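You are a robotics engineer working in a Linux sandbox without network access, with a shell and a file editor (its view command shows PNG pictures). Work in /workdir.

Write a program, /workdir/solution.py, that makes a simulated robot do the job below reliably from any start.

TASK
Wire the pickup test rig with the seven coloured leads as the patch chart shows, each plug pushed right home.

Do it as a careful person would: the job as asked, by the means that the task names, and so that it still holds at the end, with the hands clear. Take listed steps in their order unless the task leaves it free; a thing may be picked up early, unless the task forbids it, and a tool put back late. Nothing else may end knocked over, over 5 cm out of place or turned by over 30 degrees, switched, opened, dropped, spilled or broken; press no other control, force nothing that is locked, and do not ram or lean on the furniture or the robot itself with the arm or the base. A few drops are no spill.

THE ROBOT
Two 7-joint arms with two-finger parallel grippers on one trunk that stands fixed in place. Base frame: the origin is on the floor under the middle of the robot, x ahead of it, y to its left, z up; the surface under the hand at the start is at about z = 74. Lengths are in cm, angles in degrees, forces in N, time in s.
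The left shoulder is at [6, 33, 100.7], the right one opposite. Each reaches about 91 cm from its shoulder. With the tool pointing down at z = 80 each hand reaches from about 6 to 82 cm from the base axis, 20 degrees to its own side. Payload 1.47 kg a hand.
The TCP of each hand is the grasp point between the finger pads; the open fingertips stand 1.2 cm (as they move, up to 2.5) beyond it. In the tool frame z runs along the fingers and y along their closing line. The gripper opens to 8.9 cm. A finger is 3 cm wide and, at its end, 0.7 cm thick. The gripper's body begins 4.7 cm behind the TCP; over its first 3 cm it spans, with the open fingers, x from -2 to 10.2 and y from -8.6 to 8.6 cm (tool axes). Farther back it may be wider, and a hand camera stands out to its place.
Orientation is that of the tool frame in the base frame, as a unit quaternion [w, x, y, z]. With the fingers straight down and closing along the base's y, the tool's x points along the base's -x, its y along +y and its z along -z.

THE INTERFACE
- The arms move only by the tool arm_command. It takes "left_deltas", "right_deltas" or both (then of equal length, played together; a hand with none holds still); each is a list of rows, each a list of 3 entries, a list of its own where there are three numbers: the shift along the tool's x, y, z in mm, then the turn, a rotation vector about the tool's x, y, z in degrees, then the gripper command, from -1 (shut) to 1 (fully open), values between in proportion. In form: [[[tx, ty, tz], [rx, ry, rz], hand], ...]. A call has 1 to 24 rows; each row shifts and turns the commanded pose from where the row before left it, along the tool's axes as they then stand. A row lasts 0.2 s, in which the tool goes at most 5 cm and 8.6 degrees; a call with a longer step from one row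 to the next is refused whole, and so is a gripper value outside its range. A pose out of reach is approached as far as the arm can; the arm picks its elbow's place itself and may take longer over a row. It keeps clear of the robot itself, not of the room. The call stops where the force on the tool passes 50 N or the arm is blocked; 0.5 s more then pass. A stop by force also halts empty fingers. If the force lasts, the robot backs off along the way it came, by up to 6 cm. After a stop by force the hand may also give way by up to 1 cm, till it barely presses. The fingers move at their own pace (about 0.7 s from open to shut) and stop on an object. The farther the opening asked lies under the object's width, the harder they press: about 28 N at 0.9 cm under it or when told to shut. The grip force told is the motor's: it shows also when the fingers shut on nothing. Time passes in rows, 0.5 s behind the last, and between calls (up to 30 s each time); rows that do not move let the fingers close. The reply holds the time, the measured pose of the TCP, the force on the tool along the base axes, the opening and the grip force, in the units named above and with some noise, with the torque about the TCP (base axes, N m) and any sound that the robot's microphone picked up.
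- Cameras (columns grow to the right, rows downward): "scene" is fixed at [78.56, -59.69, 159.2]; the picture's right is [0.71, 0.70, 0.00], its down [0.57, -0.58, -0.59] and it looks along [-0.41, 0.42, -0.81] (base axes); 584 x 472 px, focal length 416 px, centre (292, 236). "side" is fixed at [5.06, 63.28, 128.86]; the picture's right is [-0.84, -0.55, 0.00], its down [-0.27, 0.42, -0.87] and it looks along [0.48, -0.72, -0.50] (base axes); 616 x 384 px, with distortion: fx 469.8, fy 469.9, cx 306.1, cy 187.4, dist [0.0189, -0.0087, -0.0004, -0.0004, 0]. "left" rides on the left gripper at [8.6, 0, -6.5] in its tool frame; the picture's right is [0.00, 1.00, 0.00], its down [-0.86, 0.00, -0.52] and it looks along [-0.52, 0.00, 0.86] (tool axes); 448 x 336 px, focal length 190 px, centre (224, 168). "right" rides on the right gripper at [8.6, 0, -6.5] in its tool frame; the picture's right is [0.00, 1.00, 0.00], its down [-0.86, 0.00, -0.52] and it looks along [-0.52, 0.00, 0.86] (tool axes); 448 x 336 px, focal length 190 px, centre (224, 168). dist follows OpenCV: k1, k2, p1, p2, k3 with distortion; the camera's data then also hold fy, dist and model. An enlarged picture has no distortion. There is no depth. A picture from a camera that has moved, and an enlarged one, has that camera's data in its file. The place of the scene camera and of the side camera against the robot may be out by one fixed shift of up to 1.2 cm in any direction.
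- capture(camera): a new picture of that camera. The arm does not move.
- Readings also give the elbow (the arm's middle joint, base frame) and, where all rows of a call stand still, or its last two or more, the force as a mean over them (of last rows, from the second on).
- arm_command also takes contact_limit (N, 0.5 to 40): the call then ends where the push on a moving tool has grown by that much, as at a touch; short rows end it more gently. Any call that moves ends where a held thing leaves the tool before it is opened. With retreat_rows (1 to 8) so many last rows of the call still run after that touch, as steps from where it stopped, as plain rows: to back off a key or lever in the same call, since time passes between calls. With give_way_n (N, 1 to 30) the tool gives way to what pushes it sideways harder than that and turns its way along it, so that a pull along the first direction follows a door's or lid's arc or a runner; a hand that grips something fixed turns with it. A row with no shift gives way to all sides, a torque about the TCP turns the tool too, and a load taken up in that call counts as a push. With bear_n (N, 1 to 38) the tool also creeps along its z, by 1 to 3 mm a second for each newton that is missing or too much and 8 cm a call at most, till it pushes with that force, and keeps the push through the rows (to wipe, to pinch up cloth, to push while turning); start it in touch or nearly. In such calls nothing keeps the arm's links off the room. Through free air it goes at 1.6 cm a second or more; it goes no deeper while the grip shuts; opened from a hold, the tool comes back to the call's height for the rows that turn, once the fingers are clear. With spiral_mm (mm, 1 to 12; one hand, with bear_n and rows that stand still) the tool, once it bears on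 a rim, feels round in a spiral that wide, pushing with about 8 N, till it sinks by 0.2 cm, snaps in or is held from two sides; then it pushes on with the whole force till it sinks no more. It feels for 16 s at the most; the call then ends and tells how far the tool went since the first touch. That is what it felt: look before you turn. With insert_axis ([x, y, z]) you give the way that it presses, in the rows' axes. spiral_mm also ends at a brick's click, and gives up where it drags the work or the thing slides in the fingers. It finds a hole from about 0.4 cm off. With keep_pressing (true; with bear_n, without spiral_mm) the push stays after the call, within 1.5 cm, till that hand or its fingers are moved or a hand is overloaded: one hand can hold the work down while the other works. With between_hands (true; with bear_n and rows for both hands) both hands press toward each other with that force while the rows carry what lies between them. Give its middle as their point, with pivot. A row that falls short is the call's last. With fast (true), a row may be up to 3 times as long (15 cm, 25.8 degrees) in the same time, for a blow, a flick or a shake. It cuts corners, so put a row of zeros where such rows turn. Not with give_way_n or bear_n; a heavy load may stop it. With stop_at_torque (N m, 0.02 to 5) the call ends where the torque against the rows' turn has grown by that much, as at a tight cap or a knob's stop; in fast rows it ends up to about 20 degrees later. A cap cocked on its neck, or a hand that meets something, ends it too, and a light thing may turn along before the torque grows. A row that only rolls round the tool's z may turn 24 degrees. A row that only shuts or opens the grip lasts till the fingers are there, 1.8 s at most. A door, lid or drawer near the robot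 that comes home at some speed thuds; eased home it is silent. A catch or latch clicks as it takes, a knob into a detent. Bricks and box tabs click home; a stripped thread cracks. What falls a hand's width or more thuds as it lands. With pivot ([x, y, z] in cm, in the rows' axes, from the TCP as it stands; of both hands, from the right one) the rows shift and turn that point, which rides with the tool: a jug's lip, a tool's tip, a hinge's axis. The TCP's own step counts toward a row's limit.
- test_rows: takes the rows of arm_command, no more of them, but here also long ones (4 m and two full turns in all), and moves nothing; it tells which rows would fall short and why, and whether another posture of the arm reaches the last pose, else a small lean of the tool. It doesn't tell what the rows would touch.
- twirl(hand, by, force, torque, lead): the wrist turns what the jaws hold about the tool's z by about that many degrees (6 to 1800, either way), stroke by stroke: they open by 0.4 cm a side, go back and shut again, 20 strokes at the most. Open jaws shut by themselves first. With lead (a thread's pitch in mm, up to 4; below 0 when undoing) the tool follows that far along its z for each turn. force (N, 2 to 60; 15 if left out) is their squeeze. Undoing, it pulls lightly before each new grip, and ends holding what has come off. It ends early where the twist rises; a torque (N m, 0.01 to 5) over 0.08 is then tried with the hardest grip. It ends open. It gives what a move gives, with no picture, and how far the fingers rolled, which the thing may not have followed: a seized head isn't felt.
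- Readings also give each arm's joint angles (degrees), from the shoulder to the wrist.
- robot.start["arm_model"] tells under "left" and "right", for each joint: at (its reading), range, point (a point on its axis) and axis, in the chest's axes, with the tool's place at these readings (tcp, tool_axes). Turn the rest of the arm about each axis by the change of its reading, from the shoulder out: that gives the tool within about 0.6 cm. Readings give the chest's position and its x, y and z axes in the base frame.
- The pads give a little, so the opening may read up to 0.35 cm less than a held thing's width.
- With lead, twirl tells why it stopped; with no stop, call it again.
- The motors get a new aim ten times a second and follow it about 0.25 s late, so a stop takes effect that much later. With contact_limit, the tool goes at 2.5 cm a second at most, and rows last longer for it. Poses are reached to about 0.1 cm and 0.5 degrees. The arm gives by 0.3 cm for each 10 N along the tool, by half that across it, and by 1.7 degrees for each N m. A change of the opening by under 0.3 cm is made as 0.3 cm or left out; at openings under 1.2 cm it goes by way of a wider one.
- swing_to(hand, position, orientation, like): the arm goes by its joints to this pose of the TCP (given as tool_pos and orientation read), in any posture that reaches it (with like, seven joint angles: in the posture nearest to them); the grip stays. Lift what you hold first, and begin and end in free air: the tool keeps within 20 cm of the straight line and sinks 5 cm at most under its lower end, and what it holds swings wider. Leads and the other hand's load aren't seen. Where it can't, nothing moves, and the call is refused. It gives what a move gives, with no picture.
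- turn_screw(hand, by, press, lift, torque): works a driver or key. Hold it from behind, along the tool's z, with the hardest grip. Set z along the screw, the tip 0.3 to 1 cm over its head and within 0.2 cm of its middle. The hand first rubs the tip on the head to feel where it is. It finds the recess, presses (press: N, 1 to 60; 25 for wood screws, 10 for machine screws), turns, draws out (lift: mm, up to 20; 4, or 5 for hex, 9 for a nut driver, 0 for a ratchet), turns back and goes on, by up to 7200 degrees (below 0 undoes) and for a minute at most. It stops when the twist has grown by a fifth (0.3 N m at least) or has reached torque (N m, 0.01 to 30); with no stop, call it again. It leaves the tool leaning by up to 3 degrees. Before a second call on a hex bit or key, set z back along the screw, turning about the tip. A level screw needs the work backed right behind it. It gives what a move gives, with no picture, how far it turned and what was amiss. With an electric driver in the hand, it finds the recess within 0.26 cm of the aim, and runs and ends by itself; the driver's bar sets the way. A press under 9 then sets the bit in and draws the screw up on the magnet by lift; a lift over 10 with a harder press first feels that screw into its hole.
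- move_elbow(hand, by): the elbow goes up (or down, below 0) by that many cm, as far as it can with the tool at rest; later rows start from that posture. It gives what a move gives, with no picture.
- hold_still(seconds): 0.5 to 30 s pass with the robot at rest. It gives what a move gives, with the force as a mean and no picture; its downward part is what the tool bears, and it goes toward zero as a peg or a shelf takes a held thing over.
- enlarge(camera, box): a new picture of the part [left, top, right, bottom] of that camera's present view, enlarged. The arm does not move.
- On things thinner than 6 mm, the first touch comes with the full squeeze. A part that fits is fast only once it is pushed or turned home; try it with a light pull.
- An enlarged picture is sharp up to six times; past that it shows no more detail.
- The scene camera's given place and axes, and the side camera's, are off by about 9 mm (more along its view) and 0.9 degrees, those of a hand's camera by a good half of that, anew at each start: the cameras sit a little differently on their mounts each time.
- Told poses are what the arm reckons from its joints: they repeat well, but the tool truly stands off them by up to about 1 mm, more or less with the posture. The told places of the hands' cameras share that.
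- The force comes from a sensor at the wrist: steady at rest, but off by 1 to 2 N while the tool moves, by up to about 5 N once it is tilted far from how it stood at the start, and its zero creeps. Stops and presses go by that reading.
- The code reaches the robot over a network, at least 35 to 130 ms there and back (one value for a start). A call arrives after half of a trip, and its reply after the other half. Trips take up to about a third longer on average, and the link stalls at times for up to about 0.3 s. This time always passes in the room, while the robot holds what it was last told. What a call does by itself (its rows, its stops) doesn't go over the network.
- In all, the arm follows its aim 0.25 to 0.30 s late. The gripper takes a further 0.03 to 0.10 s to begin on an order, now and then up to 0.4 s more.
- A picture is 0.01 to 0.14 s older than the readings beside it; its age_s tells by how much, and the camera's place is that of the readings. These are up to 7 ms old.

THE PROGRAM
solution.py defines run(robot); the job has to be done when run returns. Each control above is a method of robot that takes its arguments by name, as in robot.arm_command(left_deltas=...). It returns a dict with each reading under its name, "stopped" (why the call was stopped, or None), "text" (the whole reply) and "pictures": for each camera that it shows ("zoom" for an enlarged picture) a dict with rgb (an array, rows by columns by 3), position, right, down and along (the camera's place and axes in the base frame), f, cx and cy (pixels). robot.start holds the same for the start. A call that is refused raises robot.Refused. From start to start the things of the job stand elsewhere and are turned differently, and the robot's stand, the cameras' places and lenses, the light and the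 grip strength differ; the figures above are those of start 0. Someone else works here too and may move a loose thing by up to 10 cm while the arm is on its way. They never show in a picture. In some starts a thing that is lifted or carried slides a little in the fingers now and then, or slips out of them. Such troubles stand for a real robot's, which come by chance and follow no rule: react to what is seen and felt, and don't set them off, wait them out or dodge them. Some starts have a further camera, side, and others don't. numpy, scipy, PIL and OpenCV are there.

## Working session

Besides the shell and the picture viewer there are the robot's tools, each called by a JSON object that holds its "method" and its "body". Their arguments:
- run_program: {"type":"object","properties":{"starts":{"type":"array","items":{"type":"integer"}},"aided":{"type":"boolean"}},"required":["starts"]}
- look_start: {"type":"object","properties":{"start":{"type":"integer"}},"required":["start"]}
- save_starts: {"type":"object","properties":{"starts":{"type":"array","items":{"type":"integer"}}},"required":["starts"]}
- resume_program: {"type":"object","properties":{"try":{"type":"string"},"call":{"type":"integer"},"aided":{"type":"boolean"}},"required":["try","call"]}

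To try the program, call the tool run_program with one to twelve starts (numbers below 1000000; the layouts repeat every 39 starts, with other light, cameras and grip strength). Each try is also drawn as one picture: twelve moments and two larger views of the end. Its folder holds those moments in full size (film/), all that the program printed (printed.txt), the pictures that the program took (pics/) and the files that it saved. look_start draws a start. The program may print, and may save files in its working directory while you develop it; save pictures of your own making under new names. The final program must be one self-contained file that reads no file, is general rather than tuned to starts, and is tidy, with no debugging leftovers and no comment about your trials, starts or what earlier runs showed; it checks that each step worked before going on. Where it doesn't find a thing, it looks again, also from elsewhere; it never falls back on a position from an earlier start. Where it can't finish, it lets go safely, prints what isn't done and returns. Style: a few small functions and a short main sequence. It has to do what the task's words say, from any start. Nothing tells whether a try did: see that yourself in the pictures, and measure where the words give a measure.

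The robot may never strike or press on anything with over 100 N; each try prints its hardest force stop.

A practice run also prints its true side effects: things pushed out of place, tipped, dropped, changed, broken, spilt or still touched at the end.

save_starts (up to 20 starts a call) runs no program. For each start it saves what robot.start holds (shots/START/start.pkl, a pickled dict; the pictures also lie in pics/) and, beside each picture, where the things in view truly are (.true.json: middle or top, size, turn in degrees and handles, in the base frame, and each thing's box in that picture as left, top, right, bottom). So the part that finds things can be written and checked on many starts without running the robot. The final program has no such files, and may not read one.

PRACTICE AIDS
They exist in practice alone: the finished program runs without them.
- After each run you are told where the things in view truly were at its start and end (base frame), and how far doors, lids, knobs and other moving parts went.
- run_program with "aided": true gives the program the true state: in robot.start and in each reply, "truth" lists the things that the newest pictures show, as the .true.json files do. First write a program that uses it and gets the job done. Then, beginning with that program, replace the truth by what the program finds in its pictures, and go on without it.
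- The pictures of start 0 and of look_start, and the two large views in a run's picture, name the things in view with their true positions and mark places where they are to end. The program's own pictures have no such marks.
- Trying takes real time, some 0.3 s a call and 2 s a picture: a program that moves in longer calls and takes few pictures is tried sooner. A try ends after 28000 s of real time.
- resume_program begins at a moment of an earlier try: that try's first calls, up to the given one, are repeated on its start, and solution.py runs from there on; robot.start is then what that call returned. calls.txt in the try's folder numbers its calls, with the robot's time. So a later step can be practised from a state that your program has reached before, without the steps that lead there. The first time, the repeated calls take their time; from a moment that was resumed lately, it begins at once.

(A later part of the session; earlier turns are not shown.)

View /workdir/w/m.png

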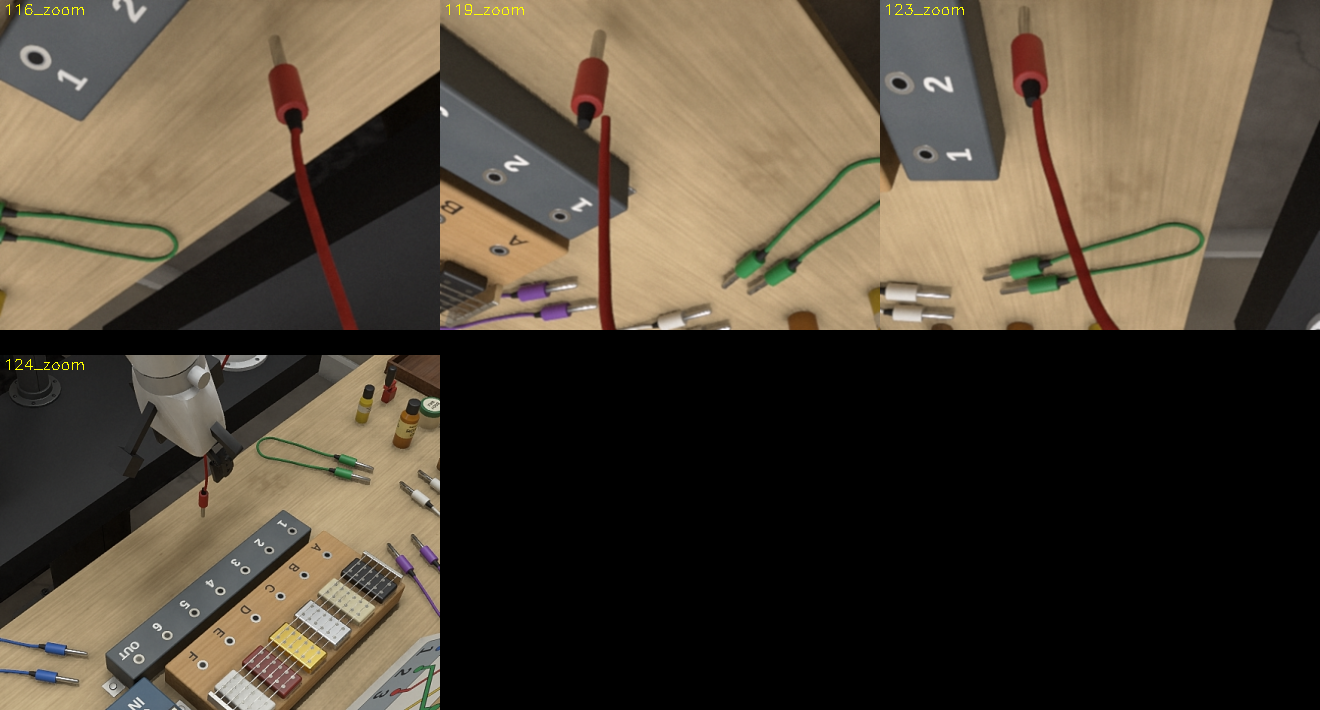

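```bash
cd /workdir && wc -l src/*.py && cat src/a_core.py src/b_rig.py
```

```text
  240 src/a_core.py
  108 src/b_rig.py
   47 src/c_chart.py
  130 src/c_plugs.py
  100 src/d_hold.py
  130 src/e_take.py
   99 src/e_work.py
  173 src/f_plug.py
   41 src/y_debug.py
   30 src/z_collect.py
   31 src/z_main.py
   22 src/z_t1.py
   18 src/z_t2.py
   42 src/z_t3.py
   24 src/z_t4.py
   36 src/z_t5.py
 1271 total
"""Wire the pickup test rig as its patch chart shows.

Lengths are in cm and angles in degrees, in the robot's base frame unless said otherwise.
"""
from collections import namedtuple
from itertools import islice, product

import cv2
import numpy as np
from scipy import ndimage
from scipy.optimize import least_squares, linear_sum_assignment
from scipy.spatial.transform import Rotation

UP = np.array([0.0, 0.0, 1.0])
LENS = np.array([8.6, 0.0, -6.5])                   # a hand camera in its tool frame
LENS_AXES = np.array([[0, 1, 0], [-0.8556, 0, -0.5176], [-0.5176, 0, 0.8556]]).T
FULL_OPENING = 8.87
SHOULDER, PARKED = (6, 33, 100.7), (38, 51, 111)    # for the left arm; the right one's are opposite
WORK_HEIGHT = 74.0
CRUISE = 94                                         # the fingertips clear the cords from here up


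class Setback(Exception):
    """A step did not work; the caller looks again and tries anew."""


# ---------------------------------------------------------------- geometry

def unit(v):
    v = np.asarray(v, float)
    return v / np.linalg.norm(v, axis=-1, keepdims=True)


def heading(angle):
    return np.array([np.cos(np.radians(angle)), np.sin(np.radians(angle)), 0.0])


def bearing(v):
    return np.degrees(np.arctan2(v[1], v[0]))


def turn(axis, angle):
    return Rotation.from_rotvec(np.asarray(axis, float) * np.radians(angle)).as_matrix()


def frame(z, x):
    """The axes with this z whose x lies nearest to the given x."""
    z = unit(z)
    x = unit(x - z * np.dot(x, z))
    return np.stack([x, np.cross(z, x), z], 1)


def wrapped(angle):
    return (angle + 180) % 360 - 180


def tilt_between(a, b):
    """The axis and angle of the shortest turn from one direction to another."""
    normal = np.cross(a, b)
    return normal / (np.linalg.norm(normal) + 1e-12), np.degrees(np.arctan2(np.linalg.norm(normal), a @ b))


def facing(axes):
    """The bearing of a tool's x, were its fingers set straight down."""
    return bearing(turn(*tilt_between(axes[:, 2], -UP)) @ axes[:, 0])


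def waypoints(start, goal, extra_roll=0, count=None):
    """Poses from start to goal: the tool's z tilts the short way while it rolls about it."""
    (p0, r0), (p1, r1) = start, goal
    normal, tilt = tilt_between(r0[:, 2], r1[:, 2])
    roll = bearing(((turn(normal, tilt) @ r0).T @ r1)[:, 0]) + extra_roll
    n = count or int(np.hypot(tilt, roll) / 65) + 1
    return [(p0 + (p1 - p0) * s, turn(normal, tilt * s) @ r0 @ turn(UP, roll * s)) for s in np.arange(1, n + 1) / n]


def shifted(pose, shift):
    return pose[0] + shift, pose[1]


# ---------------------------------------------------------------- pictures

class View:
    """A picture with its camera, corrected for how that camera sits on its mount."""

    def __init__(self, picture, mount, tint=None):
        self.picture, self.rgb, self.f, self.tint = picture, picture["rgb"], picture["f"], tint
        axes = np.stack([picture["right"], picture["down"], picture["along"]], 1)
        self.position = picture["position"] + axes @ mount[:3]
        self.axes = axes @ turn(mount[3:], 1)
        self.centre = np.array([picture["cx"], picture["cy"]]) - 0.5

    def project(self, points):
        d = (points - self.position) @ self.axes
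        return d[..., :2] / np.maximum(d[..., 2:], 1e-3) * self.f + self.centre

    def rays(self, pixels):
        d = (pixels - self.centre) / self.f
        return unit(np.concatenate([d, np.ones_like(d[..., :1])], -1) @ self.axes.T)

    def sample(self, image, points):
        """The image's values at a two-dimensional array of points; 0 outside the picture."""
        return cv2.remap(image, self.project(points).astype(np.float32), None, cv2.INTER_LINEAR)


def grid(centre, half, cell):
    """A level lattice of points about centre."""
    xs, ys = (np.arange(-n, n + 1) * cell for n in np.round(np.broadcast_to(half, 2) / cell))
    return centre + np.stack(np.broadcast_arrays(xs[:, None], ys[None, :], 0.0), -1)


def peaks(score, spacing, least):
    top = (score == ndimage.maximum_filter(score, spacing)) & (score > least)
    return sorted(map(tuple, np.argwhere(top)), key=lambda at: -score[at])


# ---------------------------------------------------------------- hands

class Hand:
    def __init__(self, robot, name):
        self.robot, self.name, self.reading = robot, name, robot.start
        self.side, self.other = 1 if name == "left" else -1, None
        self.mount, self.tint = np.zeros(6), None
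        self.command, self.sounds = 1.0, ""
        self.held, self.deep = None, False          # the plug in the tool frame; whether it was taken deep

    def read(self, what):
        return np.array(self.reading[f"{self.name}_{what}"], float)

    @property
    def pose(self):
        return self.read("tool_pos"), Rotation.from_quat(np.roll(self.read("orientation"), -1)).as_matrix()

    def rows(self, goals, roll=0, step=None):
        """Rows through the goals, cut to this step if given; roll is added on the way to the second goal."""
        poses, rows = [self.pose], []
        for i, goal in enumerate(goals):
            poses += waypoints(poses[-1], goal, roll * (i == 1))
        for (p0, r0), (p1, r1) in zip(poses, poses[1:]):
            spin = Rotation.from_matrix(r0.T @ r1).as_rotvec(degrees=True)
            n = int(max(np.linalg.norm(p1 - p0) / step, np.linalg.norm(spin) / min(8, 3 * step))) + 1 if step else 1
            rows += [[((p1 - p0) @ r0 @ turn(spin, k / n) * 10 / n).tolist(), (spin / n).tolist(), self.command]
                     for k in range(n)]
        return rows

    def play(self, rows, others_rows=(), **options):
        """Run the rows; return why the arm stopped early, if it did."""
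        for i in range(0, len(rows), 24):
            deltas = {hand.name + "_deltas": r[i:i + 24] for hand, r in ((self, rows), (self.other, others_rows)) if r}
            self.reading = self.other.reading = self.robot.arm_command(**deltas, **options)
            self.sounds += str(self.reading.get("heard") or "")
            if self.reading["stopped"]:
                return self.reading["stopped"]
        return None

    def rest(self, rows):
        return [[[0, 0, 0], [0, 0, 0], self.command]] * rows

    def reaches(self, goals, roll=0):
        try:
            reply = self.robot.test_rows(**{self.name + "_deltas": self.rows(goals, roll)})
        except self.robot.Refused:
            return False
        return "fall short" not in reply["text"]

    def follow(self, goals, roll=0, step=4.0):
        """Go through the poses in free air."""
        stopped = self.play(self.rows(goals, roll, step) + self.rest(2))
        for _ in range(2):
            position, axes = self.pose
            if not stopped and np.linalg.norm(position - goals[-1][0]) < 0.15 and np.trace(axes.T @ goals[-1][1]) > 2.9997:
                return
            if stopped or np.linalg.norm(position - goals[-1][0]) > 1.3: LOG('   off', (position - goals[-1][0]), np.degrees(Rotation.from_matrix(axes.T @ goals[-1][1]).magnitude()).round(1), stopped, self.read('joint angles'))
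            if stopped or np.linalg.norm(position - goals[-1][0]) > 3.5:
                break
            stopped = self.play(self.rows(goals[-1:], step=1) + self.rest(2))
        if stopped or np.linalg.norm(self.pose[0] - goals[-1][0]) > 0.5:
            raise Setback(f"the {self.name} hand did not get there: {stopped or 'out of reach'}")

    def feel(self, goal, force, step=0.2):
        """Creep to a pose; return whether something stopped the hand."""
        return bool(self.play(self.rows([goal], step=step), contact_limit=force))

    def route(self, goal, then=()):
        """(poses, roll) over everything to goal, with the wrist so wound that it can go on; or None."""
        lifted = [shifted(pose, UP * max(0, CRUISE - pose[0][2])) for pose in (self.pose, goal)]
        for roll in (0, 360, -360):
            if self.reaches([*lifted, goal, *then], roll):
                return [*lifted, goal], roll
        return None

    def hovering(self, place, azimuth):
        """The tool at a place with its x toward azimuth: fingers down, or outward where the place is far."""
        out = (place - np.multiply(SHOULDER, [1, self.side, 1])) * [1, 1, 0]
        lean = np.clip(2.5 * (np.linalg.norm(out) - 58), 0, 35)
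        return place, turn(unit(np.cross(out, UP)), lean) @ frame(-UP, heading(azimuth))

    def rise(self, height):
        self.play(self.rows([shifted(self.pose, UP * max(0, height - self.pose[0][2]))], step=3))

    def park(self):
        """Rise, and go to the side in an easy posture."""
        self.rise(PARKED[2] - 3)
        self.reading = self.robot.swing_to(hand=self.name, position=[PARKED[0], PARKED[1] * self.side, PARKED[2]],
                                           orientation=[0, 1, 0, 0], like=[30 * self.side, -15, 0, 105, 0, 75, 30 * self.side])

    def open_to(self, gap):
        self.command, self.deep = 2 * gap / FULL_OPENING - 1, False
        self.play(self.rest(1))

    @property
    def loaded(self):
        return self.command == -1 and self.read("finger_gap") > 0.15

    def look(self, point, zoom):
        """An enlarged view about a point."""
        p, r = self.pose
        d = (point - p - r @ LENS) @ r @ LENS_AXES
        middle = np.array([224.0, 168.0])
        half = middle / zoom
        at = np.clip(middle + 190 * d[:2] / d[2], half, 2 * middle - half)
        reply = self.robot.enlarge(camera=self.name, box=np.r_[at - half, at + half].tolist())
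        return View(reply["pictures"]["zoom"], self.mount, self.tint)

    def look_from(self, point, distance, slant, zoom, azimuths=(0, 45, -45, 90, -90)):
        """A view down at a point, or None if the camera cannot get there."""
        for azimuth in azimuths:
            route = self.route(camera_pose(point, distance, azimuth, slant))
            if route:
                self.follow(*route)
                return self.look(point, zoom)
        return None


def camera_pose(target, distance, azimuth=0, slant=(0, 0)):
    """The tool pose whose camera looks down at target; the picture's top is toward azimuth."""
    along = unit([slant[0], slant[1], -1])
    down = frame(along, -heading(azimuth))[:, 0]
    axes = np.stack([np.cross(down, along), down, along], 1) @ LENS_AXES.T
    return target - along * distance - axes @ LENS, Rotation.from_matrix(axes).as_matrix()


# ---------------------------------------------------------------- the rig

# Sockets in the rig's frame: the selector's row, then the pickups' row and the meter.
PITCH, ROW_GAP, RIG_HEIGHT = 5.0, 6.2, 3.83
SOCKETS = {name: (0.0, -PITCH * i, 0.0) for i, name in enumerate(["1", "2", "3", "4", "5", "6", "OUT"])}
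SOCKETS.update({name: (ROW_GAP, -PITCH * i, 0.0) for i, name in enumerate("ABCDEF")})
SOCKETS["IN"] = (ROW_GAP, -34.7, 0.0)
SOCKET_PLAN = np.array(list(SOCKETS.values()))
# Its parts as (near, far, right, left, top): selector, board, pickups, meter.
BLOCKS = [(-3.6, 1.7, -32.4, 2.3, 0), (2.9, 16.7, -28.4, 3.3, 0), (9.7, 16.7, -28.4, 3.6, 1.8),
          (2.2, 12.4, -38.0, -31.2, 0)]


class Rig:
    def __init__(self, x, y, z, yaw):
        self.origin, self.yaw, self.axes = np.array([x, y, z]), yaw, turn(UP, yaw)
        self.table = z - RIG_HEIGHT
        self.seated = {}                            # socket: colour of the plug in it
        self.proud = set()                          # the sockets whose plug has not snapped home

    def at(self, local):
        return self.origin + np.asarray(local, float) @ self.axes.T

    def local(self, points):
        return (points - self.origin) @ self.axes

    def socket(self, name):
        return self.at(SOCKETS[name])

    def clearance(self, points):
        """How far each point is from the rig and the plugs in it."""
        plugs = [(x - 0.6, x + 0.6, y - 0.6, y + 0.6, 3.6) for x, y, _ in map(SOCKETS.get, self.seated)]
        x, y, z = np.moveaxis(self.local(points), -1, 0)
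        return np.min([np.max([near - x, x - far, right - y, y - left, z - top], 0)
                       for near, far, right, left, top in BLOCKS + plugs], 0)


def ring_scores(view, points, cell):
    """How much darker each point is than a socket's ring about it: all round, and on average."""
    image = view.sample(view.rgb[..., 2].astype(np.float32), points)
    n = int(0.7 / cell)
    dx, dy = np.mgrid[-n:n + 1, -n:n + 1] * cell
    radius, angle = np.hypot(dx, dy), np.arctan2(dy, dx)
    ring = (radius > 0.42) & (radius < 0.62)
    masks = [radius < 0.22] + [ring & (np.cos(angle - k * np.pi / 4) > 0.9) for k in range(8)]
    hole, *sectors = [cv2.filter2D(image, -1, (m / m.sum()).astype(np.float32)) for m in masks]
    mean = np.mean(sectors, 0)
    return (np.min(sectors, 0) - hole) / (mean + 10), mean - hole


def spot_rig(view, top):
    """The rig whose sockets best match the rings in a wide view, or None."""
    cell = 0.1
    points = grid(np.r_[view.position[:2] + [8, 0], top], (30, 45), cell)
    score = ndimage.maximum_filter(np.clip(ring_scores(view, points, cell)[0], 0, 0.3), 7)[::2, ::2]
    points, best = points[::2, ::2], (0, None)
    for yaw in np.arange(-15, 15.1, 1):
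        offsets = np.round((SOCKET_PLAN @ turn(UP, yaw).T)[:, :2] / (2 * cell)).astype(int)
        total = cv2.blur(sum(np.roll(score, -o, (0, 1)) for o in offsets) / len(offsets), (3, 3))
        at = np.unravel_index(total.argmax(), total.shape)
        if total[at] > best[0]:
            best = (total[at], Rig(*points[at], yaw))
    return best[1] if best[0] > 0.12 else None


def find_ring(view, expected, reach):
    """The middle of the socket that shows within reach of where it is expected, or None."""
    cell = 0.04
    points = grid(expected, reach + 0.8, cell)
    pixels = view.project(points[[0, 0, -1, -1], [0, -1, 0, -1]])
    score, contrast = (s[20:-20, 20:-20] for s in ring_scores(view, points, cell))
    a, b = np.unravel_index(score.argmax(), score.shape)
    if score[a, b] < 0.2 or pixels.min() < 0 or np.any(pixels > view.rgb.shape[1::-1]):
        return None
    near = np.hypot(*(np.indices(score.shape) - np.reshape([a, b], (2, 1, 1)))) * cell < 0.25
    weight = np.maximum(contrast - 0.7 * contrast[a, b], 0) * near
    return np.tensordot(weight, points[20:-20, 20:-20], 2) / weight.sum()


def socket_pixels(view, rig, reach):
    """(index, pixel) of each socket that shows and keeps its place among the others."""
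    places = rig.at(SOCKET_PLAN)
    rings = [(i, ring) for i, ring in enumerate(find_ring(view, place, reach) for place in places) if ring is not None]
    usual = np.median([ring - places[i] for i, ring in rings] or [0], 0)
    return [(i, view.project(ring)) for i, ring in rings if np.linalg.norm(ring - places[i] - usual) < 0.5 + reach / 4]


def fit_mount(views, rig):
    """The camera's mounting error and the rig's pose that explain several views of the sockets."""
    x = np.r_[np.zeros(6), rig.origin, rig.yaw]
    for reach in (1.6, 0.4):
        seen = [(v.picture, socket_pixels(View(v.picture, x[:6]), Rig(*x[6:]), reach)) for v in views]
        seen = [(picture, *map(np.array, zip(*found))) for picture, found in seen if len(found) >= 6]
        if len(seen) < 4:
            raise Setback("too few views of the sockets")

        def misfit(x):
            places = Rig(*x[6:]).at(SOCKET_PLAN)
            errors = [View(picture, x[:6]).project(places[index]) - pixels for picture, index, pixels in seen]
            own = [(e - 0.88 * e.mean(0)).ravel() for e in errors]      # the arm's own error shifts a whole view
            return 4 * np.concatenate(own + [0.7 * x[:6], [4 * (x[8] - WORK_HEIGHT - RIG_HEIGHT)]])

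        x = least_squares(misfit, x, loss="soft_l1").x
    if np.median(np.abs(misfit(x))) > 3:
        raise Setback("the views of the sockets disagree")
    return x[:6], Rig(*x[6:])
```

```bash
cd /workdir && cat src/c_plugs.py src/c_chart.py src/d_hold.py
```

```text
# ---------------------------------------------------------------- finding plugs

# A plug along its axis, from the middle of its barrel.
BARREL, RADIUS, TIP, RELIEF = 1.3, 0.69, 4.3, -2.3
# Each lead's colour over the bench's: logarithms of the ratios in red, green and blue.
SHADES = {"red": (-0.01, -0.65, -0.49), "blue": (-0.85, -0.41, 0.26), "yellow": (0.15, 0.15, -0.8),
          "green": (-0.77, -0.05, -0.23), "white": (0.16, 0.29, 0.51), "orange": (0.17, -0.16, -0.5),
          "purple": (-0.33, -0.59, 0.24)}
Plug = namedtuple("Plug", "centre axis")


def ramp(x, low, high):
    return np.clip((x - low) / (high - low), 0, 1)


def split_light(logs):
    light = np.mean(logs, -1, keepdims=True)
    return logs - light, light


def log_image(rgb):
    return np.log(cv2.GaussianBlur(rgb.astype(np.float32), (0, 0), 0.7) + 8)


def over_bench(rgb, tint):
    """A picture's hue and lightness against the bench's, whose hue is about tint."""
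    hue, light = split_light(log_image(rgb))
    for _ in range(2):
        bench = np.linalg.norm(hue - tint, axis=2) < 0.08
        if bench.mean() > 0.03:
            tint = np.median(hue[bench], 0)
    light = light[..., 0]
    usual = np.percentile(light[bench] if bench.mean() > 0.03 else light, 60)
    weight = (bench & (np.abs(light - usual) < 0.35)).astype(np.float32)
    level = ((cv2.blur(light * weight, (61, 61)) + 0.05 * usual) / (cv2.blur(weight, (61, 61)) + 0.05))
    return hue - tint, light - level


def likeness(hue, light, colour):
    """From 0 to 1, how much each pixel has this colour; white is told from grey by its lightness."""
    wanted, white = (split_light(np.array(SHADES[name]))[0] for name in (colour, "white"))
    along = hue @ wanted / (wanted @ wanted)
    across = np.linalg.norm(hue - along[..., None] * wanted, axis=2) / np.linalg.norm(wanted)
    grey, darkest = (0, -0.3) if colour == "white" else (max(white @ wanted / (wanted @ wanted), 0), -2.2)
    return (ramp(along, 0.2 + 0.8 * grey, 0.7 + 0.3 * grey) * ramp(across / np.maximum(along, 0.6), 0.5, 0.27)
            * ramp(light, darkest, darkest + 0.35))


def plug_maps(view, colour):
    """Per pixel: is it the barrel's colour, is it black, is it anything but bench."""
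    hue, light = over_bench(view.rgb, view.tint)
    barrel = likeness(hue, light, colour)
    black = ramp(light, -0.3, -0.8) * (1 - barrel)
    thing = ramp(np.linalg.norm(hue, axis=2) + 0.3 * np.abs(light), 0.08, 0.2)
    return np.dstack([barrel, black, thing]).astype(np.float32)


ALONG, ACROSS = np.mgrid[-3.1:5:0.14, -1.12:1.13:0.14]


def plug_misfit(view, maps, plug):
    """What a view shows about a plug less what it should: barrel, cord, strain relief and pin."""
    ray = unit(plug.centre - view.position)
    side = np.cross(plug.axis, ray)
    sine = max(np.linalg.norm(side), 0.2)
    seen = view.sample(maps, plug.centre + ALONG[..., None] * plug.axis + ACROSS[..., None] * side / sine)
    cap = np.sqrt(np.maximum(RADIUS ** 2 - ACROSS ** 2, 0)) * (plug.axis @ ray) / sine
    ends = np.where(ALONG * cap < 0, np.where(np.abs(ACROSS) > 0.35, np.abs(cap), 0), np.abs(cap))

    def inside(distance):
        return ramp(distance, -0.15, 0.15)

    barrel = inside(RADIUS - np.abs(ACROSS)) * inside(BARREL + ends - np.abs(ALONG))
    relief = inside(0.3 - np.abs(ACROSS)) * inside(-BARREL - ends - 0.1 - ALONG) * inside(ALONG - RELIEF - 0.1)
    pin = inside(0.32 - np.abs(ACROSS)) * inside(TIP - ALONG)
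    near_pin = (ALONG > BARREL + ends + 0.2) & (np.abs(ACROSS) < 0.7)
    cord = (ALONG < RELIEF - 0.3) & (np.abs(ACROSS) < 0.2)
    telling = (np.abs(ALONG) < 2.3) * (1 - 0.7 * near_pin * pin) + 0.7 * (cord | (ALONG >= 2.3) & (pin == 0) & near_pin)
    return ((seen[..., 0] - barrel - cord) * telling, (seen[..., 1] - 1) * relief * 1.4,
            (seen[..., 2] - pin) * near_pin * 0.5 * (1 - abs(plug.axis[2])))   # an upright pin mirrors the bench


def plug_cost(sights, plug):
    return np.mean([sum(np.sum(m ** 2) for m in plug_misfit(*sight, plug)) for sight in sights]) / 183


def fit_plug(sights, guess, slides, swings):
    """The pose that best explains the views, shifted from guess along slides and with its axis bent along swings."""
    def posed(x):
        bend = x[len(slides):] @ swings / 3
        return Plug(guess.centre + x[:len(slides)] @ slides + bend * BARREL / 2, unit(guess.axis + bend))

    def misfit(x):
        return np.concatenate([m.ravel() for sight in sights for m in plug_misfit(*sight, posed(x))] + [x])

    x = np.zeros(len(slides) + len(swings))
    for _ in range(12):
        jac = np.stack([(misfit(x + d) - misfit(x - d)) / 0.1 for d in 0.05 * np.eye(len(x))], 1)
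        change = np.linalg.lstsq(jac, -misfit(x), rcond=None)[0]
        x += min((change * k for k in (0.5, 1, 2, 4)), key=lambda c: np.sum(misfit(x + c) ** 2))
        if np.abs(change).max() < 0.005:
            break
    return posed(x)


def find_plugs(views, colour, centre, half, heights):
    """The plugs of a colour that the views agree on, the best match first."""
    sights = [(view, plug_maps(view, colour)) for view in views]
    layers, scores = np.stack([grid(np.r_[centre[:2], z], half, 0.25) for z in heights]), []
    for view, maps in sights:
        size = 0.35 * view.f / np.linalg.norm(view.position - centre)
        blob = cv2.GaussianBlur(maps[..., 0], (0, 0), size) - cv2.GaussianBlur(maps[..., 0], (0, 0), 4 * size)
        scores.append([view.sample(blob, layer) for layer in layers])
    axes = [unit(heading(a) + UP * rise) for rise in (0, -0.6, -1.7) for a in range(0, 360, 20)] + [-UP]
    found = []
    for at in peaks(np.mean(scores, 0), 9, 0.28)[:8]:
        guess = min((Plug(layers[at], axis) for axis in axes), key=lambda p: plug_cost(sights, p))
        if plug_cost(sights, guess) < 0.8:
            swings = frame(guess.axis, np.array([0.1, 0.2, 1]))[:, :2].T
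            plug = fit_plug(sights, guess, np.eye(3), swings)
            reverse = fit_plug(sights, Plug(plug.centre, -plug.axis), np.eye(3), swings)
            found += [(plug_cost(sights, p), p) for p in (plug, reverse)]
    plugs = []
    for cost, plug in sorted(found, key=lambda f: f[0]):
        if cost < 0.28 and all(np.linalg.norm(plug.centre - other.centre) > 1.2 for other in plugs):
            plugs.append(plug)
            LOG('   found', colour, round(cost, 2), round(plug_cost(sights, Plug(plug.centre, -plug.axis)), 2), plug.centre, plug.axis)
    return plugs


# ---------------------------------------------------------------- the chart

# On the sheet, from the middle of its foot: the dot of each socket, and the panels as (left, right, low, high, shade).
DOTS = {name: (4.53 * i - 17, height) for names, height in ((list("123456") + ["OUT"], 8), ("ABCDEF", 19))
        for i, name in enumerate(names)} | {"IN": (16.85, 8)}
PANELS = [(-19.4, 8.3, 17.9, 26, (-0.13, -0.32, -0.67)), (-19.5, 12.8, 3.5, 9.7, (-0.38, -0.31, -0.25)),
          (14.1, 19.7, 3.2, 14.7, (-0.78, -0.52, -0.33))]


def spot_dots(view, rig):
    """The likeliest places of the dots on the sheet that leans behind the rig."""
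    u, v = np.mgrid[-20.5:20.5:0.25, 2:27:0.25]
    template = sum(((u > left) & (u < right) & (v > low) & (v < high))[..., None] * np.float32(shade)
                   for left, right, low, high, shade in PANELS)
    image = log_image(view.rgb)
    image -= np.median(image, (0, 1))
    plane, found = np.moveaxis(np.mgrid[-38:38:0.25, 1:28:0.25], 0, -1), []
    for x, yaw in product(np.arange(17, 36, 0.5), np.arange(-20, 21, 2)):
        foot, axes = rig.at([x, -17, -RIG_HEIGHT]), np.array([[0, -1, 0], [0.5, 0, 0.866]]) @ turn(UP, rig.yaw + yaw).T
        scores = cv2.matchTemplate(view.sample(image, foot + plane @ axes), template, cv2.TM_CCOEFF_NORMED)
        _, score, _, at = cv2.minMaxLoc(scores)
        found.append((score, foot + (plane[at[::-1]] - [u.min(), v.min()] + list(DOTS.values())) @ axes))
    return [dots for score, dots in sorted(found, key=lambda f: -f[0])[:30] if score > 0.35]


def chart_wiring(view, rig):
    """(colour, selector's socket, other socket) for each lead, or None if the view leaves doubt."""
    image, shades, names = log_image(view.rgb), np.array(list(SHADES.values())), list(DOTS)
    for dots in spot_dots(view, rig):
        seen = view.sample(image, dots[None])[0]
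        misses = np.linalg.norm((seen - seen.mean(0))[:, None] - (shades - shades.mean(0)), axis=2).reshape(2, 7, 7)
        near, far = (list(linear_sum_assignment(row)[1]) for row in misses)
        if max(misses[0, range(7), near].max(), misses[1, range(7), far].max()) < 0.45:
            LOG('   chart', rig.local(dots[3]), misses[0, range(7), near].max().round(2), misses[1, range(7), far].max().round(2))
            return [(list(SHADES)[colour], names[near.index(colour)], names[7 + i]) for i, colour in enumerate(far)]
    return None


def read_chart(hand, rig):
    for x, y, distance, slant in [(26, -17, 42, 0.6), (20, -17, 40, 0.5), (32, -17, 46, 0.7), (26, -25, 42, 0.8), (26, -9, 42, 0.8)]:
        view = hand.look_from(rig.at([x, y, 2]), distance, (slant, 0), 1.4, (0, 20, -20))
        wiring = view and chart_wiring(view, rig)
        if wiring:
            return wiring
    raise Setback("the chart cannot be read")


# ---------------------------------------------------------------- holds

GAP, SKIN = 2.7, 0.4                                # the opening before a grasp; the fingertips' rounding
FIRM = Plug(np.array([1.05, 0, 1.95]), np.array([0.6428, 0, 0.766]))      # the hold that can push a plug home
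LANE = -9.5                                         # the free strip before the selector, in the rig's frame
Grasp = namedtuple("Grasp", "cost plug held pose")


def gripper_outline():
    """Points SKIN inside the gripper and its camera, in the tool frame."""
    zs, thick, wide = np.array([(-22, 4.2, 4.6), (-14, 4, 4.8), (-9, 3.2, 5), (-4.7, 2.3, 6.1), (-2, 0, GAP / 2 + 1.7),
                                (1.2, 0, GAP / 2 + 1.1), (2.1, 0, GAP / 2 + 0.3)]).T
    points = [(x, y, z) for x, z in [(8, -6.4), (10, -7.5), (11.6, -9.5), (9, -12), (-6.6, -9.4), (-6.6, -14)]
              for y in (-1.6, 0, 1.6)]
    for z, i, j in product(np.r_[-22:-8:2, -7.7:1.5:1, 2.1], (-1, 0, 1), (-1, 1)):
        points.append((i * 1.15, j * np.interp(z, zs, wide), z))
        if z < -4:
            points.append((i * np.interp(z, zs, thick), j * 3, z))
    return np.array(points)


OUTLINE = gripper_outline()


def hold(angle, depth):
    """Where a plug lies in the tool frame when the fingertips meet its barrel at this angle and depth."""
    axis = np.array([np.sin(np.radians(angle)), 0, np.cos(np.radians(angle))])
    return Plug(2.1 * UP + 0.15 * axis - (1.15 * abs(axis[2]) - depth) * frame(axis, -UP)[:, 0], axis)


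def holding(held, plug, back):
    """The tool pose that puts the held plug at this place, with the gripper on the side back."""
    axes = frame(plug.axis, back) @ frame(held.axis, -UP).T
    return plug.centre - axes @ held.centre, axes


def room(rig, pose):
    """How far the gripper at a pose stays off the table and off the rig."""
    points = pose[0] + OUTLINE @ pose[1].T
    return points[:, 2].min() - rig.table - SKIN, rig.clearance(points).min() - SKIN


class Clutter:
    """What else stands or lies on the table about a place."""
    CELL, HALF = 0.25, 24

    def __init__(self, rig, views, centre):
        self.centre = np.r_[centre[:2], rig.table + 0.4]
        points = grid(self.centre, self.HALF, self.CELL)
        bench = np.max([view.sample(1 - plug_maps(view, "red")[..., 2], points) for view in views], 0)
        seen = np.sum([view.sample(np.ones(view.rgb.shape[:2], np.float32), points) for view in views], 0) > 1.5
        self.covered = (1 - bench) * seen
        bulky = (self.covered > 0.5) & (rig.clearance(points) > 3) & (rig.local(points)[..., 0] > LANE - 5)
        bulky = ndimage.binary_opening(bulky, cv2.getStructuringElement(cv2.MORPH_ELLIPSE, (9, 9)))
        bulky[0, 0] = True
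        self.distance = (ndimage.distance_transform_edt(~bulky) - ndimage.distance_transform_edt(bulky)) * self.CELL

    def value(self, plan, points):
        cells = ((points - self.centre)[:, :2] + self.HALF) / self.CELL
        return ndimage.map_coordinates(plan, cells.T, order=1, mode="nearest")

    def cost(self, pose):
        """Grows as the gripper nears bulky things or its fingertips come down on something."""
        points = pose[0] + OUTLINE @ pose[1].T
        height = points[:, 2] - self.centre[2]
        nearest = np.min(self.value(self.distance, points) + 0.4 * np.maximum(height - 13, 0))
        low = height < 1
        return 2 * max(2.5 - nearest, 0) + (3 * self.value(self.covered, points[low]).mean() if low.any() else 0)


def grasps(rig, clutter, plugs):
    """The clear ways to take one of the plugs, the best first."""
    found = []
    for plug, angle, roll in product(plugs, (90, 70, 110, 50, 130), range(-180, 180, 20)):
        back = turn(plug.axis, roll) @ frame(plug.axis, UP + [1e-3, 0, 0])[:, 0]
        for depth in (0.8, 0.5, 0.2):
            held = hold(angle, depth)
            pose = holding(held, plug, back)
            table, boxes = np.minimum(room(rig, pose), room(rig, shifted(pose, -3 * pose[1][:, 2])))
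            if table > 0 and boxes > 0.2:
                cost = (clutter.cost(pose) + (abs(roll) / 60) ** 2 * (1.2 + plug.axis[2]) + 2 * (1 + pose[1][2, 2])
                        + max(1 - boxes, 0) - depth)
                found.append(Grasp(cost, plug, held, pose))
                break
    return sorted(found, key=lambda grasp: grasp.cost)


def upright(rig, socket, height):
    """A plug standing over a socket, its tip so high above the rim."""
    return Plug(rig.socket(socket) + UP * (height + TIP), -UP)


def leans(rig, socket, held):
    """The sides to which the gripper can lean over a socket, the best first."""
    wanted = (135, 150, 120, 105) if SOCKETS[socket][0] == 0 else (-90, -75, -105, -60, -120)
    home = upright(rig, socket, BARREL - TIP)
    sides = [rig.axes @ heading(angle) for angle in wanted]
    return [side for side in sides if room(rig, holding(held, home, side))[1] > -0.1]
```

```bash
cd /workdir && cat src/e_work.py src/e_take.py
```

```text
# ---------------------------------------------------------------- the bench

HANG = 33                                           # a level plug so high over the table has the other's tip on it
LOOKOUTS = [(-5, 14), (12, 16), (-5, -42), (10, -48), (-9, -5), (-9, -25), (8, -5), (8, -25), (3, 30), (3, -62)]


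class Bench:
    """The two hands, the rig, and where each lead was last seen."""

    def __init__(self, robot):
        self.hands = self.left, self.right = Hand(robot, "left"), Hand(robot, "right")
        self.left.other, self.right.other = self.right, self.left
        self.rig, self.busy, self.places = None, None, {}
        self.left.park()
        self.right.park()

    def use(self, hand):
        """Give the bench to this hand, or to none; the hand that had it is parked."""
        if self.busy not in (hand, None):
            self.busy.park()
        self.busy = hand
        return hand

    def hands_for(self, place):
        return (self.left, self.right) if self.rig.local(place)[1] > 3 else (self.right, self.left)


def find_rig(bench):
    hand = bench.use(bench.right)
    for x, y, distance in [(47, -5, 46), (45, -18, 40), (45, 10, 40), (55, -5, 40), (35, -5, 40)]:
        view = hand.look_from(np.array([x, y, WORK_HEIGHT + RIG_HEIGHT]), distance, (0.1, 0), 1.3)
        rig = view and spot_rig(view, WORK_HEIGHT + RIG_HEIGHT)
        if rig:
            return rig
    raise Setback("the rig is not in sight")


def calibrate(bench, hand, rig):
    """Learn from the sockets how the hand's camera sits and tints; return the rig as this hand sees it."""
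    side, middle = bench.use(hand).side, rig.at([3, -17, 0])
    stations = [(32, 0, (0.15, 0)), (28, -50, (0, -0.15)), (36, 0, (0.4, 0)), (28, 35, (0.1, -0.3)), (30, -25, (0.05, -0.5))]
    views = [hand.look_from(middle, distance, (x, y * side), 1.6, (azimuth * side, 0))
             for distance, azimuth, (x, y) in stations]
    views = [view for view in views if view]
    hand.mount, rig = fit_mount(views, rig)
    strip = grid(rig.at([LANE, -15, -RIG_HEIGHT]), (3, 12), 0.5)
    colours = np.vstack([View(view.picture, hand.mount).sample(view.rgb, strip).reshape(-1, 3) for view in views])
    hand.tint = np.median(split_light(np.log(colours[colours.min(1) > 30] + 8.0))[0], 0)
    return rig


def settled(rig, plug):
    """The plug, laid flat on the table if it nearly is."""
    if plug.centre[2] < rig.table + RADIUS + 0.35 and abs(plug.axis[2]) < 0.22:
        return Plug(np.r_[plug.centre[:2], rig.table + RADIUS], unit(plug.axis * [1, 1, 0]))
    return plug


def views_of(bench, place, distance, zoom):
    """Views of a place from three sides, none from behind the rig."""
    ahead = max(0.1, (bench.rig.local(place)[0] - 12) / distance)
    slants = [(ahead, -0.45), (ahead, 0.45), (ahead + 0.4, 0), (3 * ahead - 0.6, 0)]
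    for hand in bench.hands_for(place):
        bench.use(hand).open_to(FULL_OPENING)
        views = list(islice(filter(None, (hand.look_from(place, distance, slant, zoom) for slant in slants)), 3))
        if len(views) >= 2:
            return views
    return []


def loose_plugs(bench, views, colour, place, half):
    rig = bench.rig
    plugs = find_plugs(views, colour, place, half, rig.table + np.arange(RADIUS, 10, 0.5)) if views else []
    return [settled(rig, plug) for plug in plugs if -17 < rig.local(plug.centre)[0] < 32 and not any(
        np.linalg.norm(plug.centre - upright(rig, socket, HOME).centre) < 1.5 for socket in rig.seated)][:2]


def locate(bench, colour):
    """The loose plugs of a lead and the clutter about them: where it was last seen, or else anywhere."""
    rig = bench.rig
    lookouts = [rig.at([x, y, -RIG_HEIGHT]) for x, y in LOOKOUTS]
    while True:
        if colour in bench.places:
            place = bench.places.pop(colour)
            views = views_of(bench, place, 33, 2.0)
            plugs = loose_plugs(bench, views, colour, place, 13)
            if plugs:
                bench.places[colour] = np.mean([plug.centre for plug in plugs], 0)
                return plugs, Clutter(rig, views, bench.places[colour])
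        if not lookouts:
            raise Setback(f"the {colour} lead is not in sight")
        place = lookouts.pop(0)
        views = views_of(bench, place, 38, 1.7)
        for other in [colour] + [c for c in SHADES if c not in bench.places and c not in rig.seated.values() and c != colour]:
            plugs = loose_plugs(bench, views, other, place, 16)
            if plugs:
                bench.places[other] = np.mean([plug.centre for plug in plugs], 0)


# ---------------------------------------------------------------- taking a lead into both hands

def refit(hand, colour, plug, zoom, slides, swings):
    """The plug as a close look shows it, or None if it isn't there."""
    view = hand.look(plug.centre + plug.axis, zoom)
    sights = [(view, plug_maps(view, colour))]
    found = fit_plug(sights, plug, np.array(slides), np.reshape(swings, (-1, 3)))
    LOG('   refit', round(plug_cost(sights, found), 2), (found.centre - plug.centre) @ frame(plug.axis, hand.pose[1][:, 0]), (found.axis - plug.axis) @ frame(plug.axis, hand.pose[1][:, 0]))
    return found if plug_cost(sights, found) < 0.5 else None


def holds_barrel(hand):
    return hand.loaded and abs(hand.read("finger_gap") - 2 * RADIUS) < 0.25


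def ready(hand):
    return hand.deep and holds_barrel(hand)


def grip(hand, colour, held, deep):
    hand.open_to(0)
    hand.held, hand.deep = held, deep
    if not holds_barrel(hand):
        hand.open_to(GAP)
        raise Setback(f"the {hand.name} hand missed the {colour} plug")


def standoff(pose, distance):
    return shifted(pose, -distance * pose[1][:, 2])


def let_go(hand):
    hand.open_to(GAP)
    hand.play(hand.rows([standoff(hand.pose, 5)], step=1))


def in_lane(rig, hand, aside, height):
    """A place over the lane straight before the robot, so far toward the hand's side."""
    return rig.at([LANE, rig.local(rig.origin * [1, 0, 1])[1] + aside * hand.side, height - RIG_HEIGHT])


def presenting(hand, place):
    """The tool pose that holds a plug upright at a place, the gripper leaning to its own side."""
    return holding(FIRM, Plug(place, -UP), heading(90 * hand.side))


def take(hand, colour, grasp, route):
    """Look at a lying plug once more from close by, and grasp it."""
    hand.open_to(GAP + 1)
    hand.follow(*route)
    axis, sight = grasp.plug.axis, unit(grasp.plug.centre - hand.pose[0] - hand.pose[1] @ LENS)
    plane = frame(UP if axis[2] == 0 else sight, axis)[:, :2].T
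    plug = refit(hand, colour, grasp.plug, 3, plane, plane[1:])
    if not plug:
        raise Setback(f"the {colour} plug has moved")
    hand.open_to(GAP)
    pose = holding(grasp.held, plug, -grasp.pose[1][:, 2])
    hand.follow([standoff(pose, 1.5)], step=1.5)
    if hand.feel(pose, 4):
        hand.follow([shifted(hand.pose, 0.12 * UP)])
    grip(hand, colour, grasp.held, False)


def pick_up(bench, colour):
    """Lift a lead by one plug and carry it round the rig to the lane."""
    rig = bench.rig
    plugs, clutter = locate(bench, colour)
    bench.use(None)
    for grasp, hand in product(grasps(rig, clutter, plugs)[:12], bench.hands_for(plugs[0].centre)):
        y = rig.local(grasp.plug.centre)[1]
        corner = rig.at([LANE, max(y, 12) if y > 3 else min(y, -45) if y < -37 else y, HANG + 4 - RIG_HEIGHT])
        places = np.r_[grasp.pose[0][:2], corner[2]], corner
        way = [shifted(grasp.pose, 8 * UP)] + [hand.hovering(place, facing(grasp.pose[1])) for place in places]
        route = hand.route(standoff(grasp.pose, 6), [grasp.pose] + way)
        if route:
            LOG(' pick', hand.name, round(grasp.cost, 1), rig.local(grasp.plug.centre), grasp.plug.axis, grasp.held.axis, grasp.pose[1][:, 2])
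            take(bench.use(hand), colour, grasp, route)
            hand.follow(way, step=2.5)
            return hand
    raise Setback(f"no hand can take the {colour} lead")


def dangle(rig, holder):
    """Let the lead hang still from this hand alone: its free plug is set on the table and slowly lifted off."""
    other, length = holder.other, HANG - np.interp(holder.held.axis[2], (-1, 0, 1), (-2.5, 0, 4.5))
    high, low = (holder.hovering(in_lane(rig, holder, 3, length + lift), 90 * holder.side) for lift in (2, -2.5))
    if other.loaded:
        other.follow([presenting(other, in_lane(rig, other, 8, 16))], step=2.5)
    else:
        holder.rise(high[0][2])
    route = holder.route(high)
    if not route:
        raise Setback(f"the {holder.name} hand cannot bring the lead to the lane")
    holder.follow(*route, step=2.5)
    if other.loaded:
        other.follow([presenting(other, in_lane(rig, other, 3, 8))], step=2.5)
    holder.follow([low], step=1)
    other.open_to(FULL_OPENING)
    holder.follow([high], step=0.25)


def catch(rig, hand, colour):
    """Take the hanging plug deep between the fingers."""
    place, back = in_lane(rig, hand, -2, TIP + 2), heading(90 * hand.side)
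    leans = [angle * hand.side for angle in (50, 130, 90)]
    views = [hand.look_from(place, 26, -1.1 * heading(lean), 2.8, (lean,)) for lean in leans]
    plugs = find_plugs([view for view in views if view], colour, place, 7, place[2] + np.arange(-4, 5, 0.5))
    plug = next((plug for plug in plugs if plug.axis[2] < -0.7), None)
    if not plug:
        raise Setback(f"the {colour} plug does not hang in sight")
    LOG(' hangs', hand.name, plug.centre - place, plug.axis)
    hand.open_to(GAP + 1.5)
    pose = holding(FIRM, plug, back)
    hand.follow([shifted(pose, 5 * back)])
    hand.follow([pose], step=1)
    position, axes = hand.pose
    grip(hand, colour, Plug((plug.centre - position) @ axes * [1, 0, 1], unit(plug.axis @ axes * [1, 0, 1])), True)
    TRUTH(hand, 'shut', hand.held)


def take_both_ends(bench, colour):
    """Get one plug of the lead deep into each hand."""
    while not all(map(ready, bench.hands)):
        holder = max(bench.hands, key=lambda hand: hand.loaded + ready(hand))
        if not holder.loaded:
            holder = pick_up(bench, colour)
        dangle(bench.rig, holder)
        catch(bench.rig, holder.other, colour)
```

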